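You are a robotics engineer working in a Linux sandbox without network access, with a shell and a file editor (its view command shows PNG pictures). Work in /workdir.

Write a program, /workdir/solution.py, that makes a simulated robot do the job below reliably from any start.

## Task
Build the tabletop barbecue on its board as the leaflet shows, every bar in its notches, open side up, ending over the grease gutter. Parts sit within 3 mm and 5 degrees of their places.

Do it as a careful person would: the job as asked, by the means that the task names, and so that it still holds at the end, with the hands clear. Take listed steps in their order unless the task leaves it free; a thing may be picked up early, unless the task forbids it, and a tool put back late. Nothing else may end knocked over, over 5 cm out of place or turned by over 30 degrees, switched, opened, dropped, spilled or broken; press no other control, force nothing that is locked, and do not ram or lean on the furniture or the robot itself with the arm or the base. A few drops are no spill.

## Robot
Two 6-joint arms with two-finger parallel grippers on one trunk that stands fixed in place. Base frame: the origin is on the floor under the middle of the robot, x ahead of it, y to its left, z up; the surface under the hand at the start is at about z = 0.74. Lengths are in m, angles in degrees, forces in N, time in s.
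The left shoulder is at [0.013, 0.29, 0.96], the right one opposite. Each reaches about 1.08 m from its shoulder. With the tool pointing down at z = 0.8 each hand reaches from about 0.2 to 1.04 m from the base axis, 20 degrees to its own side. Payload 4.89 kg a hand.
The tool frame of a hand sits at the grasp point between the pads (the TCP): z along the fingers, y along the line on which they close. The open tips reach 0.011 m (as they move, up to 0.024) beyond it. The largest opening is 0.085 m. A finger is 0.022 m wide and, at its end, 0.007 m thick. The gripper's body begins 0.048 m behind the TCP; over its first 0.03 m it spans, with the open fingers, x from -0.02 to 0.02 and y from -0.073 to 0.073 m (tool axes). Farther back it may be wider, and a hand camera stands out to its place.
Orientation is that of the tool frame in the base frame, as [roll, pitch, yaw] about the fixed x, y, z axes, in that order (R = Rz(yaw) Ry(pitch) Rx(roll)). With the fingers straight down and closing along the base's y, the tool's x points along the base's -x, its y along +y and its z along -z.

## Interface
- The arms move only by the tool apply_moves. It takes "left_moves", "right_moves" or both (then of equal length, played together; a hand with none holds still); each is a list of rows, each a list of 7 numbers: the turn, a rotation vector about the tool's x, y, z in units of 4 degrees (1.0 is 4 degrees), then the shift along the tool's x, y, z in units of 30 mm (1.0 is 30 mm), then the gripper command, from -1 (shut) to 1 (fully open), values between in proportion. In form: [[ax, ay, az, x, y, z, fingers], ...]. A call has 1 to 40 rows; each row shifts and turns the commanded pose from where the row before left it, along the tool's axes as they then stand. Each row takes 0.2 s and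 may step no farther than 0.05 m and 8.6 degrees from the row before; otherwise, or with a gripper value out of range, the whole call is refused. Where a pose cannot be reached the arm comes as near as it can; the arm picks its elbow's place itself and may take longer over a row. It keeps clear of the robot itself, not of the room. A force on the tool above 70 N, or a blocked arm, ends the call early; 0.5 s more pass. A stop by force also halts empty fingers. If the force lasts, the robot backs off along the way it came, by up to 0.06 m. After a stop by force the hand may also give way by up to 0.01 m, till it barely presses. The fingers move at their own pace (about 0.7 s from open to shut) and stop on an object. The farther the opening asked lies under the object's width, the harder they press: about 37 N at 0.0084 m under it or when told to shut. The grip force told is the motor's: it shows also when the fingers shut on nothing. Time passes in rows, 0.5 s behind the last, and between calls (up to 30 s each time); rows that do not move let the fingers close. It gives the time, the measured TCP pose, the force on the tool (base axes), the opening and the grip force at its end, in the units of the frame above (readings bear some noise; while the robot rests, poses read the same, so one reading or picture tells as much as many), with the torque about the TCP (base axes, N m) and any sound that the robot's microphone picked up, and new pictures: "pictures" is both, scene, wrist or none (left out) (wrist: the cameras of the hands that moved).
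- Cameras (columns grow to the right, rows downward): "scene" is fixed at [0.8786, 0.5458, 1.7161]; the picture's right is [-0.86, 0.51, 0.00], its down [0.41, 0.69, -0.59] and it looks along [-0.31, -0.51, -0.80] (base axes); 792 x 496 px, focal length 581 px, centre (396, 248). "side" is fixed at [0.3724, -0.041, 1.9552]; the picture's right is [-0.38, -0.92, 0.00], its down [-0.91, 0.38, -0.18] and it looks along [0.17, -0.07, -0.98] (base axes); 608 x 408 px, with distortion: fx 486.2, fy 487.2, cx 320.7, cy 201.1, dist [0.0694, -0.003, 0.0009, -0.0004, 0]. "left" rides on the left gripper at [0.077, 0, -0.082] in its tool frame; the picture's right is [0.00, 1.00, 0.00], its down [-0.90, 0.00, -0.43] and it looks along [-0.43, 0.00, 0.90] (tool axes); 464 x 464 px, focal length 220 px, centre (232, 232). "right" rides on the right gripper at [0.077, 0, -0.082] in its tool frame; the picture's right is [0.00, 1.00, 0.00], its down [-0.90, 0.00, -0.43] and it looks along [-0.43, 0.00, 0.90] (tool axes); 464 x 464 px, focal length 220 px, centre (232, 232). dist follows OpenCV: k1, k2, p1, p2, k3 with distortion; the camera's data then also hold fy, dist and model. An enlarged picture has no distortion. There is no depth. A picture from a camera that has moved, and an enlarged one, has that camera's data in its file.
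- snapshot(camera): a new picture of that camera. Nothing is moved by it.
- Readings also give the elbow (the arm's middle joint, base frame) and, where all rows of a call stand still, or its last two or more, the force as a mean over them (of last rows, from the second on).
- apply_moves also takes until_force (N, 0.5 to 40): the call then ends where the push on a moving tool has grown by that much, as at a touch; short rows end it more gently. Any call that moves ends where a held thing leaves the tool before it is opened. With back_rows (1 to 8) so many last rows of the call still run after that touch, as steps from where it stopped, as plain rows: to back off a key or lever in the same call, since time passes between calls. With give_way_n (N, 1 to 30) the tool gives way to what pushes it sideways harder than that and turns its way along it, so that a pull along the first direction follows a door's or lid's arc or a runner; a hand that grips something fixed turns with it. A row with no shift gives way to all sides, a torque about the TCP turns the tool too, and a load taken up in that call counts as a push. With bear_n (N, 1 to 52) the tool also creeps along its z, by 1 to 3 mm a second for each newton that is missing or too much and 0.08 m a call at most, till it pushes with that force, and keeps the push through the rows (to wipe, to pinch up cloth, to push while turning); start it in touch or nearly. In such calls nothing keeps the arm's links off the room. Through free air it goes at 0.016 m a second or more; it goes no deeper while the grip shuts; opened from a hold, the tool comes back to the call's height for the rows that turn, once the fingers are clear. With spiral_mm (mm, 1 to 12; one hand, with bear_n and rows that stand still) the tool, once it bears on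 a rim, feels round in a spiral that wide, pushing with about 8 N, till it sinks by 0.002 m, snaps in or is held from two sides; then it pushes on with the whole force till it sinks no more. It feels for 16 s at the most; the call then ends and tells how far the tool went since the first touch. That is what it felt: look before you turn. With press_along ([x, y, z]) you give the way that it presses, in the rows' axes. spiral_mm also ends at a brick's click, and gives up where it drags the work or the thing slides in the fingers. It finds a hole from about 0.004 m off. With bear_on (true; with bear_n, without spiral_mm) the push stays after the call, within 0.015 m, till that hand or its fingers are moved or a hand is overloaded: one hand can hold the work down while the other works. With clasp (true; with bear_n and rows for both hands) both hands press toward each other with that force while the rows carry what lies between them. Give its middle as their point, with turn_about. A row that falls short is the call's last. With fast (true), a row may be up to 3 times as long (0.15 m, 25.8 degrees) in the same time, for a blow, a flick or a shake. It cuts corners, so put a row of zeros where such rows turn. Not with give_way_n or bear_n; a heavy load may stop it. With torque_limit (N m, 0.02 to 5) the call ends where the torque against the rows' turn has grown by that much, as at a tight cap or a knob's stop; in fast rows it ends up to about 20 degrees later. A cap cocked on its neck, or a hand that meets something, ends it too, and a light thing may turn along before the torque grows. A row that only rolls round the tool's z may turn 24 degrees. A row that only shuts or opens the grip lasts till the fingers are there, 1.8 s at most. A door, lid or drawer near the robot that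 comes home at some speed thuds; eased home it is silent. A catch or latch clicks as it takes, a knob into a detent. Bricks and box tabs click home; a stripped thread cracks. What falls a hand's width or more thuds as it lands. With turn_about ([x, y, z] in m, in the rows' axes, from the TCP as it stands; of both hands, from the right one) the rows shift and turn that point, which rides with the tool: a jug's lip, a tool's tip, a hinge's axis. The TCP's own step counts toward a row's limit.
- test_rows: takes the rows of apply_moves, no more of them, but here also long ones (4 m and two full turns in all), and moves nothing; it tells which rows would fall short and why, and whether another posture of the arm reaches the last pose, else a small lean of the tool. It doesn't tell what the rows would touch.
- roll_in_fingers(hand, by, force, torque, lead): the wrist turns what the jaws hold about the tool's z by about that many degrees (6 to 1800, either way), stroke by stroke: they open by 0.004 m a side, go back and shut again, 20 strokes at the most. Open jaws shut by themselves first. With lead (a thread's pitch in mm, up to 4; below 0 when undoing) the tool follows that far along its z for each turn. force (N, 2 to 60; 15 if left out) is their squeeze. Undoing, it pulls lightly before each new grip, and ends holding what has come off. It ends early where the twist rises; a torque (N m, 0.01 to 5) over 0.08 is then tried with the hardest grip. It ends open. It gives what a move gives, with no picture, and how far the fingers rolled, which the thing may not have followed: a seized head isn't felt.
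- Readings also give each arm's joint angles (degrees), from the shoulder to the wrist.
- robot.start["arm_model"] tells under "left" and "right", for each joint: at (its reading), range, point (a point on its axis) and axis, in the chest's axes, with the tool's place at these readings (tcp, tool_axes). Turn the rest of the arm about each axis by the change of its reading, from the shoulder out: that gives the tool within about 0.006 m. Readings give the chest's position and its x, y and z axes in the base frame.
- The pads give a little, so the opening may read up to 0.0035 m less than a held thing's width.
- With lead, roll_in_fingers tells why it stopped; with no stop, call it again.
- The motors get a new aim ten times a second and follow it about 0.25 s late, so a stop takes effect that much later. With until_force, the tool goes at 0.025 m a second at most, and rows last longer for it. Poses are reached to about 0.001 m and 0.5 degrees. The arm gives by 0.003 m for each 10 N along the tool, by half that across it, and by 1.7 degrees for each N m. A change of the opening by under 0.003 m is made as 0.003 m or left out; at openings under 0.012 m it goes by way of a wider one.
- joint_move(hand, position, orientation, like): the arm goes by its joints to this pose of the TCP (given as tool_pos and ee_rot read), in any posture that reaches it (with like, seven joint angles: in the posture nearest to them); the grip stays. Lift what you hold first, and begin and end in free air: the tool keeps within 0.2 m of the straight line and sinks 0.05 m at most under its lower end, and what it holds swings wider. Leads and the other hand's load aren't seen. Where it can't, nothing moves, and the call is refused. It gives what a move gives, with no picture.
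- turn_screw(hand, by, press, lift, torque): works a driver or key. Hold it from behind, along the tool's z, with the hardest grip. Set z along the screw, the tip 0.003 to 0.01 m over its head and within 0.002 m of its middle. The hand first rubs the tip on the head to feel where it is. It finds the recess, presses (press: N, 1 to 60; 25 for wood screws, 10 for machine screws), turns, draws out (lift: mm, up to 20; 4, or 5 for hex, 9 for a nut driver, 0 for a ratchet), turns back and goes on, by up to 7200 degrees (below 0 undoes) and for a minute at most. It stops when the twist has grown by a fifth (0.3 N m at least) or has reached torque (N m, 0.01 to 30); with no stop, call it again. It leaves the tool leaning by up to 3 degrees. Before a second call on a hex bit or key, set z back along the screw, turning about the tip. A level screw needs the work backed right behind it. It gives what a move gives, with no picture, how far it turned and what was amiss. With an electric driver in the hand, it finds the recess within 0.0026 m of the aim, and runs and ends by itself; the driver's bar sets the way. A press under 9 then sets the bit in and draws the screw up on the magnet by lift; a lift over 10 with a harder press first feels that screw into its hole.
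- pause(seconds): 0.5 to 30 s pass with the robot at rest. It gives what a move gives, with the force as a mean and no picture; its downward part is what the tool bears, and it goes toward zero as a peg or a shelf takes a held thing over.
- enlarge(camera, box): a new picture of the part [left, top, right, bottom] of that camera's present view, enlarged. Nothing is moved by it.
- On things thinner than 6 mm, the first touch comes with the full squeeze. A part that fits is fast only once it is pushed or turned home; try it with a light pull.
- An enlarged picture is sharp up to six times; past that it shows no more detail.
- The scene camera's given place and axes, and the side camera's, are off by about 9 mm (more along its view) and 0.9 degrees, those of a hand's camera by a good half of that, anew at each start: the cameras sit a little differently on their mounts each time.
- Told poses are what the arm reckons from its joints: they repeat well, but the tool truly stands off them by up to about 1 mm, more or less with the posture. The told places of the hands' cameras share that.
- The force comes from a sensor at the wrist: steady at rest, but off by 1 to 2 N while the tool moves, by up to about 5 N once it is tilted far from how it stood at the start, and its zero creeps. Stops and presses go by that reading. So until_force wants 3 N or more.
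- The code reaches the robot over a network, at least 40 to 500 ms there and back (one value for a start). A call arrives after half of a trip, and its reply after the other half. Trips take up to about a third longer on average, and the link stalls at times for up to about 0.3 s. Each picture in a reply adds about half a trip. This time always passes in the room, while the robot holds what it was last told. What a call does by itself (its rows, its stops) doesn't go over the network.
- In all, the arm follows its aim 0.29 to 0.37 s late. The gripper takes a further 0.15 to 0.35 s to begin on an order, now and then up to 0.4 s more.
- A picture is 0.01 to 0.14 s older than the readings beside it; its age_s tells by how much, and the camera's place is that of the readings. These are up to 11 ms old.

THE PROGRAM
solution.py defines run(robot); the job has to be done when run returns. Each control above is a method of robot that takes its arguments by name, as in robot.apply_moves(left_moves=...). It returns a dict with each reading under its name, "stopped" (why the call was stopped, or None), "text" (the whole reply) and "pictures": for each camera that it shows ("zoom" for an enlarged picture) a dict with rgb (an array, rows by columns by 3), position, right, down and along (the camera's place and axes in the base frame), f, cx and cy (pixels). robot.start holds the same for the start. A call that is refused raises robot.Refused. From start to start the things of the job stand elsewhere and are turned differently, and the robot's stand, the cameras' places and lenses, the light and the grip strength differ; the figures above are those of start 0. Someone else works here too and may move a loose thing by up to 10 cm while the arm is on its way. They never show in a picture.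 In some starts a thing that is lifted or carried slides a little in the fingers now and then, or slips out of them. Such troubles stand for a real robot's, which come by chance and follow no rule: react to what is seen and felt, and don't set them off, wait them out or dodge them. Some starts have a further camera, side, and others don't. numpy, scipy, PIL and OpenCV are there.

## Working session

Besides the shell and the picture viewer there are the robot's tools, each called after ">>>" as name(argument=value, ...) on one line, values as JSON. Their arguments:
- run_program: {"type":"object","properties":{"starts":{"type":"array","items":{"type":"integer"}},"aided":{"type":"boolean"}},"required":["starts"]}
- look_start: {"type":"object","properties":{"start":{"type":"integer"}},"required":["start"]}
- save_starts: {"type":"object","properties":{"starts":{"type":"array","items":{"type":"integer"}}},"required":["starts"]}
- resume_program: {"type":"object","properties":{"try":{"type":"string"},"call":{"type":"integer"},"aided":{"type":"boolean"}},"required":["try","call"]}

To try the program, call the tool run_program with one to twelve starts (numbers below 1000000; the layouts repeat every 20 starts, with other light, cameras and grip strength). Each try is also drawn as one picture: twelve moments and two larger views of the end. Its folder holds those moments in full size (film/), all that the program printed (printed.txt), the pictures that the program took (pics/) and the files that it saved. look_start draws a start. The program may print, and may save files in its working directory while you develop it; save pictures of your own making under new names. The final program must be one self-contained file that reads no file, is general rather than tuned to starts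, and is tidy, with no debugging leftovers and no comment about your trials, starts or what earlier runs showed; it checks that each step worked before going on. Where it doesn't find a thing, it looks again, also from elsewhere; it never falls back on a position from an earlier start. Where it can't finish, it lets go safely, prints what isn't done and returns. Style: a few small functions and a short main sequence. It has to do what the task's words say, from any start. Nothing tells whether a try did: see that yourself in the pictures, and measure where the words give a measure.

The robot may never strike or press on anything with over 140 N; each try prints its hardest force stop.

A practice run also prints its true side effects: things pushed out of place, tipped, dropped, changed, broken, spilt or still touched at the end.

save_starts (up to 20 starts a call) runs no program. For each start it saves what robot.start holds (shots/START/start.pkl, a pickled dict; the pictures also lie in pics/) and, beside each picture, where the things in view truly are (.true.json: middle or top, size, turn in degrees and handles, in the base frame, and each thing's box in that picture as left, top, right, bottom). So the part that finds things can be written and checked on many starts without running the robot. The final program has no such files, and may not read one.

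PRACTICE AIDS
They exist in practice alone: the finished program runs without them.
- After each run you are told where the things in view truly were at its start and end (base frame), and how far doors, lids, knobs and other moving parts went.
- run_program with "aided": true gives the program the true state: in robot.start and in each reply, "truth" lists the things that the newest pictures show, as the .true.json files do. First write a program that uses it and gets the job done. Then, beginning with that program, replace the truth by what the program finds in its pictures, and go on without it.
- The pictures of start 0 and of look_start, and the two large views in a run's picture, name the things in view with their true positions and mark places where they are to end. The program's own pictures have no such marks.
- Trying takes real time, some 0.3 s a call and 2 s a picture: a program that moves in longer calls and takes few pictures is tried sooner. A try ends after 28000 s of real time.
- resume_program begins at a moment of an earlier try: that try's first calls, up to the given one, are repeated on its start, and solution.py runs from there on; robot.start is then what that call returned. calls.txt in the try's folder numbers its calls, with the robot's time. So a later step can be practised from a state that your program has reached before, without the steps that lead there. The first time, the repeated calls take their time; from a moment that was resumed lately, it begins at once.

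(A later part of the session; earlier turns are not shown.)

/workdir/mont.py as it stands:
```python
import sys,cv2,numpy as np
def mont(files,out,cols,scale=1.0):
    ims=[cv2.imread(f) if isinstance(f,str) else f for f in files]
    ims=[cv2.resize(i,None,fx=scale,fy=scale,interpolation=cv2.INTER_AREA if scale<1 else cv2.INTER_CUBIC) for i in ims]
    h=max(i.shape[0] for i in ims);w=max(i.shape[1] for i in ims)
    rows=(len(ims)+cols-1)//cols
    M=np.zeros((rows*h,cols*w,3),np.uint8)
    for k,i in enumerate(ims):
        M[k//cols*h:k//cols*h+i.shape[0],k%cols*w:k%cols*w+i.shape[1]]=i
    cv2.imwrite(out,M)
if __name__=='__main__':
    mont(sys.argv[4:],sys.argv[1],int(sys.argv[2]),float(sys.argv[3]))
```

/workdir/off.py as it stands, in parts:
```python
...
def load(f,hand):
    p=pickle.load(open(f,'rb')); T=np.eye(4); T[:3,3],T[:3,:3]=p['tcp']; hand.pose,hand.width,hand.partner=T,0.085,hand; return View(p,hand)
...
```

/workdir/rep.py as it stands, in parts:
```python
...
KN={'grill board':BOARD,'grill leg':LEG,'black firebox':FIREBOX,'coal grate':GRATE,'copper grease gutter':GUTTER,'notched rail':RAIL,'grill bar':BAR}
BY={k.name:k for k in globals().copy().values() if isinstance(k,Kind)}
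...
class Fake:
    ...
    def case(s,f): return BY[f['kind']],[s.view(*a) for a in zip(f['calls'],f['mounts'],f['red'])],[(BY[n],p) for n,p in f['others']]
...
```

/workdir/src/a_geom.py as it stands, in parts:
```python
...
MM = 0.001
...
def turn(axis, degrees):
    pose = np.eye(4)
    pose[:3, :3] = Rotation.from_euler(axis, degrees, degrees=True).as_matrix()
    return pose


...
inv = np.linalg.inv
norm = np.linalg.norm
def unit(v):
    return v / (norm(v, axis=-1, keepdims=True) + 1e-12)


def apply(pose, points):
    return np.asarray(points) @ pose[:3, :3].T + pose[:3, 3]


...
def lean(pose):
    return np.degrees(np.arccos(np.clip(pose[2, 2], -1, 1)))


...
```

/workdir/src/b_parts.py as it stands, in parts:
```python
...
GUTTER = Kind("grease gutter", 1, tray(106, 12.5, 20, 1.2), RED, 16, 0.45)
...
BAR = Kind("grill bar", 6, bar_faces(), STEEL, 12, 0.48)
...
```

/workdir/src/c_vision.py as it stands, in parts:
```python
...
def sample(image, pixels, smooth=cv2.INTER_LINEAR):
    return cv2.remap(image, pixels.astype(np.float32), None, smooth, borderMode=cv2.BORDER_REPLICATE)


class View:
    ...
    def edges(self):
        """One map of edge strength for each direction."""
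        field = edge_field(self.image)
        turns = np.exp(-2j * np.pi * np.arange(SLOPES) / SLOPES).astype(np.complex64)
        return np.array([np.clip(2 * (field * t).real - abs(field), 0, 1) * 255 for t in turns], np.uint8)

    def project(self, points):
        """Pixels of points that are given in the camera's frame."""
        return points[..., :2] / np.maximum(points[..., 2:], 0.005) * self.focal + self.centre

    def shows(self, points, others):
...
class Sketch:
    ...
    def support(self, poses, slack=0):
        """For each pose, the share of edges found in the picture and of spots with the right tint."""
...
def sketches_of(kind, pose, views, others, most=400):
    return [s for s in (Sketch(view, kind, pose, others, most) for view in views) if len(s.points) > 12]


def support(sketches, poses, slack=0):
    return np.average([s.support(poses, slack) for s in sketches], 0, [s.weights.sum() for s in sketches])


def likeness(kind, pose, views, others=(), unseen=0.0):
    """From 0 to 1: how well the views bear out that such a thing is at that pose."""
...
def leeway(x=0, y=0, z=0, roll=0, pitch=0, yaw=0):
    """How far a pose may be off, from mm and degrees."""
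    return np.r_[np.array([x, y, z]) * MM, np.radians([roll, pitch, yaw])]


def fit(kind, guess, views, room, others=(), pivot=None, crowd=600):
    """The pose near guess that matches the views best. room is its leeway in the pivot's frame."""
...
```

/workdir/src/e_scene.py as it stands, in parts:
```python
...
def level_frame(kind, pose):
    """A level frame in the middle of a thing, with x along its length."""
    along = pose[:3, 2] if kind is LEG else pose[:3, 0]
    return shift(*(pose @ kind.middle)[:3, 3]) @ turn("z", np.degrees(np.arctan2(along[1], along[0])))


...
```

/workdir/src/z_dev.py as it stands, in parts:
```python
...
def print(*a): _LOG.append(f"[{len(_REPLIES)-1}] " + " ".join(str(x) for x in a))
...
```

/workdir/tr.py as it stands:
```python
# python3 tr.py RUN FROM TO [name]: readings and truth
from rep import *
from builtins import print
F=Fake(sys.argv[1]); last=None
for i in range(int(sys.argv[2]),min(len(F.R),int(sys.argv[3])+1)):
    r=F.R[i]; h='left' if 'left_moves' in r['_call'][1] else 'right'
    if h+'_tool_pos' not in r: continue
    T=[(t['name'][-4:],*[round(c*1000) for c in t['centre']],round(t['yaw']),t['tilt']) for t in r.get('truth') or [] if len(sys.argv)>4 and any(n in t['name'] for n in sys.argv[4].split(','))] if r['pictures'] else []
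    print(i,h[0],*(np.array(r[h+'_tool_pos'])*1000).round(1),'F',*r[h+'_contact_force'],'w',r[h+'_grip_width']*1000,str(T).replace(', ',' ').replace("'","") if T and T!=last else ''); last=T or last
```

```bash
cd /workdir && cat > lg.sh <<'EOF'
#!/bin/bash
# lg.sh RUN A B: part of a run's log
sed 's/  */ /g' /workdir/runs/$1/log.txt | awk -F'[][]' -v a=$2 -v b=$3 '$2>=a && $2<=b' | cut -c1-115
EOF
chmod +x lg.sh; ./lg.sh 011_start18 233 345 | grep -v "fit firebox True"; python3 tr.py 011_start18 235 262 bar | cut -c1-260
```

```text
[234] fit grill bar True [0.6, 0.69] [-1. 0.7 0. ] [-0. -0. -0.1]
[238] STOP stopped in row 12 (right hand): the held thing left the tool; the comm [[0.3, 0.1, -0.7]]
[238] Trouble: the grill bar slipped out of the fingers
[247] fit grill bar True [0.79, 0.77, 0.7] [-0.2 1. 0. ] [-0. -0. -0.1]
[247] verify grill bar True [-1. -0.2 -0. ] 0.1
[247] fit grill bar True [0.64, 0.63, 0.73] [ 0.2 -0.5 -0. ] [ 0. -0. 0.9]
[247] verify grill bar True [ 0.5 0.2 -0. ] 0.9
[247] fit grill bar True [0.67, 0.64, 0.72] [-0.5 -0. 0. ] [ 0. -0. 0.2]
[247] verify grill bar True [ 0. -0.5 -0. ] 0.2
[247] found bar rack [ 0.699 -0.303 0.749] 177 0 0.71
[247] found grill bar [ 0.632 -0.087 0.888] 175 45 0.77
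[251] fit grill bar True [0.76, 0.69] [ 0.4 -0.3 0.3] [0. 0.1 0.1]
[253] STOP stopped in row 1 (left hand): the held thing left the tool; the comman [[0.9, -0.6, 0.9]]
[253] Trouble: stopped in row 1 (left hand): the held thing left the tool; the commanded pose is now the measured o
[262] fit grill bar True [0.67, 0.68, 0.73] [ 0.6 0.3 -0. ] [-0. -0. -0.4]
[262] verify grill bar True [-0.3 0.6 -0. ] 0.4
[262] fit grill bar True [0.51, 0.48, 0.49] [ 0.5 -0.3 -0. ] [ 0. -0. 0.4]
[262] verify grill bar True [ 0.3 0.5 -0. ] 0.4
[262] fit grill bar True [0.67, 0.62, 0.7] [-0.5 0.2 0. ] [ 0. -0. 0.2]
[262] verify grill bar True [-0.2 -0.5 -0. ] 0.2
[262] found grill bar [ 0.633 -0.086 0.883] 175 45 0.75
[265] fit grill bar True [0.8, 0.76] [ 0.3 -0.5 0.5] [0. 0.1 0.1]
[266] STOP stopped in row 14 (left hand): the force on the tool changed by as muc [[0.3, 0.5, 0.5]]
[271] fit grill bar HELD True [0.67, 0.71] [-1.1 -0.2 -4.4] [0. 2.9 0.2]
[273] fit grill bar HELD True [0.69, 0.73] [-0. -0. 0.3] [ 0. -0.3 0. ]
[275] STOP stopped in row 5 (left hand): the force on the tool changed by as much [[-0.9, -0.7, -1.6]]
[279] fit grill bar True [0.75, 0.67] [0.6 0.5 0. ] [-0. -0. 1.3]
[279] verify grill bar True [ 0.5 -0.6 -0. ] 1.3
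[283] fit grill bar True [0.64, 0.71] [0. 0.8 0. ] [0. 0. 0.1]
[289] fit grill bar HELD True [0.77, 0.88] [0.4 0. 0.7] [-0. 0.1 -0.1]
[291] fit grill bar HELD True [0.75, 0.83] [ 0.1 0. -0. ] [-0. -0.1 -0. ]
[297] fit grill bar True [0.77, 0.63] [-0.4 -0.2 0. ] [-0. 0. -0.1]
[297] verify grill bar True [ 0.2 -0.4 -0. ] 0.1
[299] fit grill bar True [0.68, 0.7] [ 0.1 1.3 -0. ] [0. 0. 0.]
[305] fit grill bar HELD True [0.79, 0.76] [ 0.3 0. -0.3] [-0. -0.1 -0. ]
[307] fit grill bar HELD True [0.75, 0.72] [-0.2 0. 0.1] [-0. 0. -0.]
[313] fit grill bar True [0.75, 0.62] [ 0. 0.1 -0. ] [-0. -0. -0.]
[313] verify grill bar True [-0.1 0. -0. ] 0.0
[320] fit grill bar True [0.73, 0.68, 0.77] [-0. 0.2 0. ] [ 0. -0. 0.1]
[320] verify grill bar True [-0.2 -0. -0. ] 0.1
[320] fit grill bar True [0.77, 0.7, 0.73] [-0.3 0.1 0. ] [-0. -0. -0.]
[320] verify grill bar True [-0.1 -0.3 -0. ] 0.0
[320] fit grill bar True [0.64, 0.61, 0.46] [-1.6 -3.9 0.1] [-0.1 -0. -2.6]
[320] verify grill bar False [ 3.9 -1.6 -0. ] 2.6
[320] fit grill bar True [0.65, 0.76, 0.71] [-1.1 -0.9 0. ] [ 0. -0. 0.5]
[320] verify grill bar True [ 0.9 -1.1 -0. ] 0.5
[320] fit grill bar True [0.64, 0.64, 0.74] [-0.7 1. 0. ] [ 0. -0. 0.7]
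[320] verify grill bar True [-1. -0.7 -0. ] 0.7
[320] fit grill bar True [0.65, 0.65, 0.7] [ 1.7 -0.9 0.1] [-0. 0. 0.9]
[320] verify grill bar True [-0.9 -1.7 -0. ] 0.9
[323] fit grill bar True [0.59, 0.45] [-0.6 0.6 0. ] [-0.1 0. -1.7]
[324] STOP stopped in row 14 (right hand): the force on the tool changed by as mu [[-0.5, -0.3, -0.4]]
[325] Trouble: the fingers did not close on the grill bar
[334] fit grill bar True [0.75, 0.72, 0.75] [ 0.2 0.6 -0. ] [-0. -0. -0.9]
[334] verify grill bar True [-0.6 0.2 -0. ] 0.9
[334] fit grill bar True [0.79, 0.73, 0.74] [-0.1 0.5 0. ] [-0. -0. -0.8]
[334] verify grill bar True [-0.5 -0.1 -0. ] 0.8
[334] fit grill bar True [0.58, 0.67, 0.71] [-1.2 0.2 0. ] [-0. -0. -0.6]
[334] verify grill bar True [-0.2 -1.2 -0. ] 0.6
[334] fit grill bar True [0.73, 0.71, 0.76] [-0.8 1.2 0. ] [-0. -0. -0.2]
[334] verify grill bar True [-1.2 -0.8 -0. ] 0.2
[334] fit grill bar True [0.67, 0.65, 0.76] [ 1.4 -1.4 0. ] [ 0. 0. -0.]
[334] verify grill bar True [-1.4 -1.4 -0. ] 0.0
[334] found grill bar [0.609 0.191 0.774] 170 90 0.66
[334] NOTE plan grill bar [('left', 2.3, 16), ('right', 0.0, 20)]
[338] fit grill bar False [0.01, 0.01] [ 0. 0. -0.] [0. 0. 0.]
[338] Trouble: the grill bar is not where it was
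[345] fit grill bar True [0.81, 0.75, 0.8] [ 0.9 0.3 -0. ] [-0. -0. -0.6]
[345] verify grill bar True [-0.3 0.9 -0. ] 0.6
[345] fit grill bar True [0.66, 0.75, 0.7] [ 0.7 0.7 -0. ] [ 0. -0. 0.1]
[345] verify grill bar True [-0.7 0.7 -0. ] 0.1
[345] LACK grill bar 1
235 r 699.9 -322.5 788.0 F 0.1 -0.4 -0.5 w 27.900000000000002 
236 r 699.9 -322.5 788.1 F -0.1 -0.5 -0.3 w 20.1 
237 r 698.8 -322.5 832.8 F -0.4 -0.2 -1.6 w 20.1 
238 r 609.7 -38.2 966.4 F 0.3 0.1 -0.7 w 0.0 [( bar 585 -100 877 -95 2) ( bar 588 -64 877 -94 2) ( bar 592 -28 877 -95 2) ( bar 631 -87 887 -92 42) ( bar 696 -358 760 -93 0) ( bar 694 -394 760 -93 0)]
239 r 609.7 -38.2 966.7 F 0.4 0.0 -0.4 w 27.900000000000002 
240 r 610.4 -37.6 1011.2 F -1.0 -1.1 -1.6 w 27.900000000000002 
241 r 611.5 -18.9 980.4 F 0.0 -0.2 -0.9 w 27.900000000000002 
242 r 611.6 -18.9 980.5 F 0.2 -0.3 -0.7 w 85.2 
243 r 611.6 -18.9 980.5 F 0.0 -0.3 -0.9 w 85.2 
244 r 590.5 -45.5 979.9 F 0.2 0.2 -0.7 w 85.2 
245 r 590.5 -45.5 979.8 F 0.2 -0.1 -0.9 w 85.2 
246 r 624.8 -50.5 979.5 F 0.1 -0.5 -0.9 w 85.2 
247 r 624.8 -50.5 979.6 F 0.3 -0.6 -0.8 w 85.2 
248 l 420.0 579.7 1040.9 F -0.2 -0.4 0.0 w 30.900000000000002 
249 r 422.1 -581.3 1039.8 F 0.2 0.2 -0.3 w 85.2 
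250 l 653.4 -17.1 1009.3 F -0.3 0.0 -0.1 w 30.900000000000002 
251 l 675.0 -87.7 953.6 F -0.2 0.1 0.5 w 30.900000000000002 
252 l 672.4 -87.7 907.8 F 0.2 0.0 0.6 w 30.900000000000002 
253 l 672.4 -87.8 909.9 F 0.9 -0.6 0.9 w 0.0 
254 l 672.4 -87.8 909.9 F 0.1 -0.3 0.0 w 30.900000000000002 
255 l 675.2 -87.8 954.8 F -0.4 -0.3 -0.1 w 30.900000000000002 
256 l 419.1 580.1 1039.0 F -0.3 -0.6 -0.2 w 30.900000000000002 
257 r 646.3 -99.8 978.9 F -0.2 -0.2 -0.8 w 85.2 
258 r 646.3 -99.9 979.0 F 0.1 -0.2 -1.0 w 85.2 [( bar 584 -100 877 -95 2) ( bar 588 -63 877 -97 45) ( bar 592 -28 877 -95 2) ( bar 633 -86 882 -93 45) ( bar 696 -358 760 -93 0) ( bar 694 -394 760 -93 0)]
259 r 612.4 -93.2 980.6 F -0.1 -0.2 -1.2 w 85.2 
260 r 612.4 -93.2 980.6 F 0.3 -0.2 -1.4 w 85.2 
261 r 635.3 -66.8 980.2 F 0.2 -1.1 -0.7 w 85.2 
262 r 635.2 -66.8 980.2 F 0.1 -1.3 -0.8 w 85.2 
```

```bash
cd /workdir && cat pic.py; python3 pic.py 3 011_start18:243,251,258,262,320,334
```

```text
# python3 pic.py COLS RUN:CALL ... -> v/a.png
from rep import *
ims=[]
for a in sys.argv[2:]:
    r,cs=a.split(':'); F=Fake(r)
    for c in cs.split(','):
        im=list(F.reply(int(c))['pictures'].values())[0]['rgb'][...,::-1].copy(); cv2.putText(im,f'{r}:{c}',(5,455),0,0.6,(0,255,255),2); ims.append(im)
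mont(ims,'v/a.png',int(sys.argv[1]))
```

View /workdir/v/a.png

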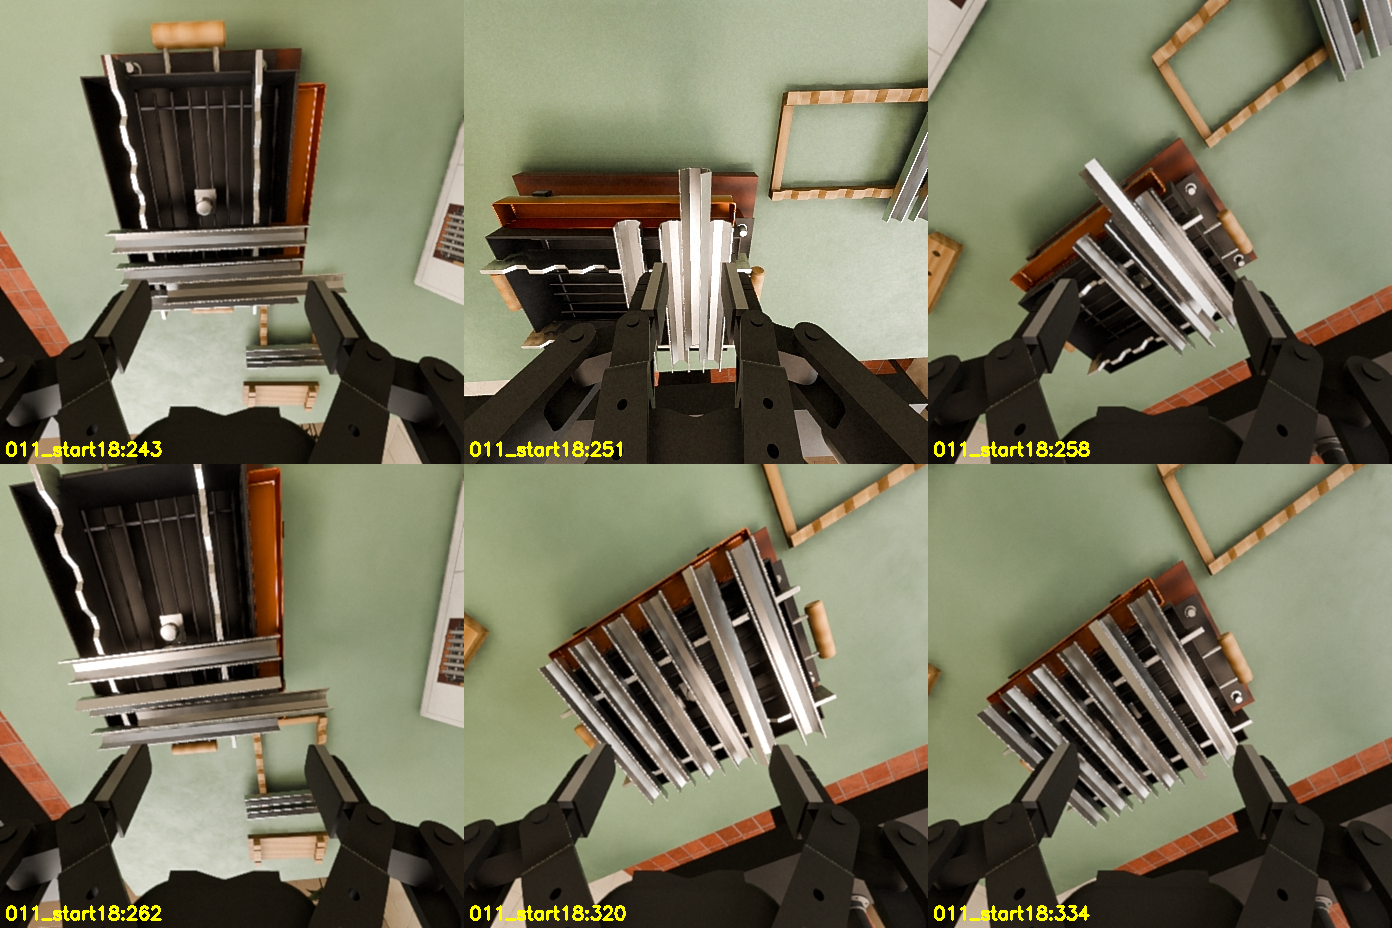

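```bash
cd /workdir && cat > t9.py <<'EOF'
from rep import *
from builtins import print
def go(run,lo,hi,kinds):
  F=Fake(run); out=[]
  for f in F.F:
    if BY[f['kind']] not in kinds or 'pivot' in f['o'] or not lo<=max(f['calls'])<=hi: continue
    k,V,O=F.case(f); g=f['guess']; sc=[]
    for a in (0,45,-45,90,-90,180) if k is BAR else (0,90,-90,180):
        p=g@k.middle@turn('x',a)@inv(k.middle)
        p=fit(k,p,V,leeway(6,5,5,0,1,4),O,pivot=level_frame(k,g)); sc.append(likeness(k,p,V,O))
    c=max(f['calls']); T=[t['tilt'] for t in F.R[c].get('truth') or [] if KN.get(t['name']) is k and norm(t['centre']-(g@k.middle)[:3,3])<0.015]
    out.append(f"{c}:t{T[0] if T else '?'} {sc[0]*100:.0f}/{max(sc[1:])*100:.0f}#{np.argmax(sc[1:])}")
  print(run,' '.join(out))
t0=time.time()
go('011_start18',230,324,[BAR]); go('011_start14',130,200,[GUTTER]); go('011_start7',0,999,[BAR,GUTTER]); go('011_start1',0,999,[BAR,GUTTER]); print(time.time()-t0)
# did anything move by itself?
for d in sorted(glob.glob('runs/01[01]_*')+glob.glob('runs/009_*')):
    R,_=pickle.load(open(d+'/rec.pkl','rb')); T0=R[0]['truth']; seen=set()
    for i,r in enumerate(R):
        for t in r.get('truth') or []:
            if t['centre'][2]<0.783 and t['name'] in KN and min([norm(np.subtract(t['centre'],u['centre'])[:2]) for u in T0 if u['name']==t['name']]+[9])>0.008 and t['name'] not in seen: seen.add(t['name']); print(d,i,t['name'],t['centre'])
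EOF
python3 t9.py
```

```text
011_start18 232:t2 70/72#0 234:t0 68/66#0 247:t2 74/78#3 247:t2 67/70#2 247:t2 69/68#0 251:t42 73/68#1 262:t2 70/63#1 262:t45 49/66#1 262:t2 66/64#1 265:t45 78/68#3 279:t2 72/68#3 283:t0 68/67#0 297:t2 71/73#0 299:t0 69/63#1 313:t2 69/73#0 320:t2 73/73#0 320:t2 73/67#1 320:t45 54/69#1 320:t2 71/64#2 320:t2 68/63#1 320:t2 67/66#3 323:t45 51/69#0
011_start14 137:t0 79/84#2 161:t0 71/82#0 175:t0 77/79#2 189:t0 74/78#2
011_start7 135:t0 79/78#0 154:t0 70/80#2 190:t0 65/62#0 204:t2 61/58#0 206:t0 67/64#0 220:t2 62/62#0 222:t0 76/65#0 236:t2 63/61#0 238:t0 65/64#1 252:t2 64/60#0 254:t0 64/62#0 268:t2 64/63#0 270:t0 67/60#1 284:t2 62/62#0 292:t2 74/66#0 292:t2 73/62#1 292:t2 71/60#0 292:t2 68/59#1 292:t2 73/63#1 292:t2 75/67#2
011_start1 135:t0 81/81#2 149:t0 79/89#2 185:t0 69/66#1 199:t2 67/69#1 201:t0 76/67#0 215:t2 66/66#0 217:t12 67/62#0 231:t2 66/66#1 233:t0 71/66#0 247:t2 66/68#1 249:t0 71/66#0 263:t2 66/67#1 265:t0 72/72#1 279:t2 67/68#0 287:t2 74/65#3 287:t2 77/80#1 287:t2 71/70#0 287:t2 71/67#3 287:t2 65/58#0 287:t2 66/63#2
54.70702767372131
runs/009_start10 183 grill bar [0.623, -0.235, 0.75]
runs/011_start14 148 copper grease gutter [0.464, 0.291, 0.75]
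```

```bash
cd /workdir && cat > t9.py <<'EOF'
from rep import *
from builtins import print
def feats(k,p,V,O):
    out=[]
    for s in sketches_of(k,p,V,O,2000):
        v=s.view; seen=inv(v.camera)@p; eye=inv(seen)[:3,3]
        runs=s.along*np.minimum(s.weights/np.median(k.rarity),4*MM*v.focal/seen[2,3])[:,None]/2
        lines=np.ones(v.size[::-1],np.uint8); cv2.polylines(lines,np.rint(np.stack([s.pixels-runs,s.pixels+runs],1)).astype(np.int32),False,0)
        D=cv2.distanceTransform(lines,cv2.DIST_L2,3)
        face=(unit(eye-k.spots)*k.spot_normals).sum(1); ok=face>0; ok[ok]=v.shows(apply(p,k.spots[ok]),[(k,p),*O])
        px=v.project(apply(seen,k.spots[ok]))[None]; e=sample(v.edges.max(0),px)[0]/255; d=sample(D,px)[0]; w=face[ok]
        out.append([s.weights.sum(),s.support(p[None],1)[0,0],s.support(p[None],0)[0,0],(e*w*(d>1.8)).sum()/w.sum(),(e*w*(d>1.8)).sum()/(e*w).sum()])
    out=np.array(out); return np.average(out[:,1:],0,out[:,0])
def go(run,lo,hi,kinds):
  F=Fake(run); out=[]
  for f in F.F:
    if BY[f['kind']] not in kinds or 'pivot' in f['o'] or not lo<=max(f['calls'])<=hi: continue
    k,V,O=F.case(f); g=f['guess']; sc=[]
    for a in (0,45,-45,90,-90,180) if k is BAR else (0,90,-90,180):
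        p=g@k.middle@turn('x',a)@inv(k.middle)
        p=fit(k,p,V,leeway(6,5,5,0,1,4),O,pivot=level_frame(k,g)); sc.append([lean(p),*feats(k,p,V,O)])
    c=max(f['calls']); T=[t['tilt'] for t in F.R[c].get('truth') or [] if KN.get(t['name']) is k and norm(t['centre']-(g@k.middle)[:3,3])<0.015]
    if T: D.append((run,c,k.name,T[0],np.array(sc)))
if __name__=='__main__':
  D=[]
  go('011_start18',230,324,[BAR,GUTTER]); go('011_start14',130,200,[GUTTER]); go('011_start7',0,999,[BAR,GUTTER]); go('011_start1',0,999,[BAR,GUTTER])
  for name,fn in dict(l1=lambda s:s[:,1],l0=lambda s:s[:,2],c=lambda s:s[:,1]-s[:,3],c2=lambda s:s[:,2]-2*s[:,3],r=lambda s:s[:,1]*(1-s[:,4]),r0=lambda s:s[:,2]*(1-s[:,4])).items():
    M=collections.defaultdict(list)
    for run,c,k,t,s in D:
        v=fn(s); good=abs(s[:,0]-t)<20; M[k[-3:],t>20].append(round(100*(v[good].max()-v[~good].max())))
    print(name,{k:(sorted(m)[:5],np.median(m)) for k,m in M.items()})
EOF
python3 t9.py
```

```text
l1 {('bar', False): ([-5, -4, -3, -3, -3], np.float64(2.0)), ('bar', True): ([4, 5, 7, 10, 11], np.float64(7.0)), ('ter', False): ([-11, -9, -7, -5, -4], np.float64(-4.5))}
l0 {('bar', False): ([-11, -9, -9, -8, -8], np.float64(1.0)), ('bar', True): ([-1, 7, 8, 12, 15], np.float64(8.0)), ('ter', False): ([-19, -19, -18, -6, -6], np.float64(-6.0))}
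c {('bar', False): ([2, 3, 3, 3, 4], np.float64(9.0)), ('bar', True): ([3, 11, 12, 13, 13], np.float64(12.0)), ('ter', False): ([-6, -1, 1, 5, 6], np.float64(5.5))}
c2 {('bar', False): ([-1, 4, 4, 5, 5], np.float64(15.0)), ('bar', True): ([5, 10, 11, 18, 22], np.float64(11.0)), ('ter', False): ([-10, -10, -2, 9, 11], np.float64(10.0))}
r {('bar', False): ([7, 8, 8, 9, 9], np.float64(12.0)), ('bar', True): ([2, 11, 12, 12, 13], np.float64(12.0)), ('ter', False): ([5, 11, 16, 17, 19], np.float64(18.0))}
r0 {('bar', False): ([-3, 2, 2, 3, 3], np.float64(9.0)), ('bar', True): ([5, 6, 9, 15, 16], np.float64(9.0)), ('ter', False): ([0, 2, 8, 10, 14], np.float64(12.0))}
```

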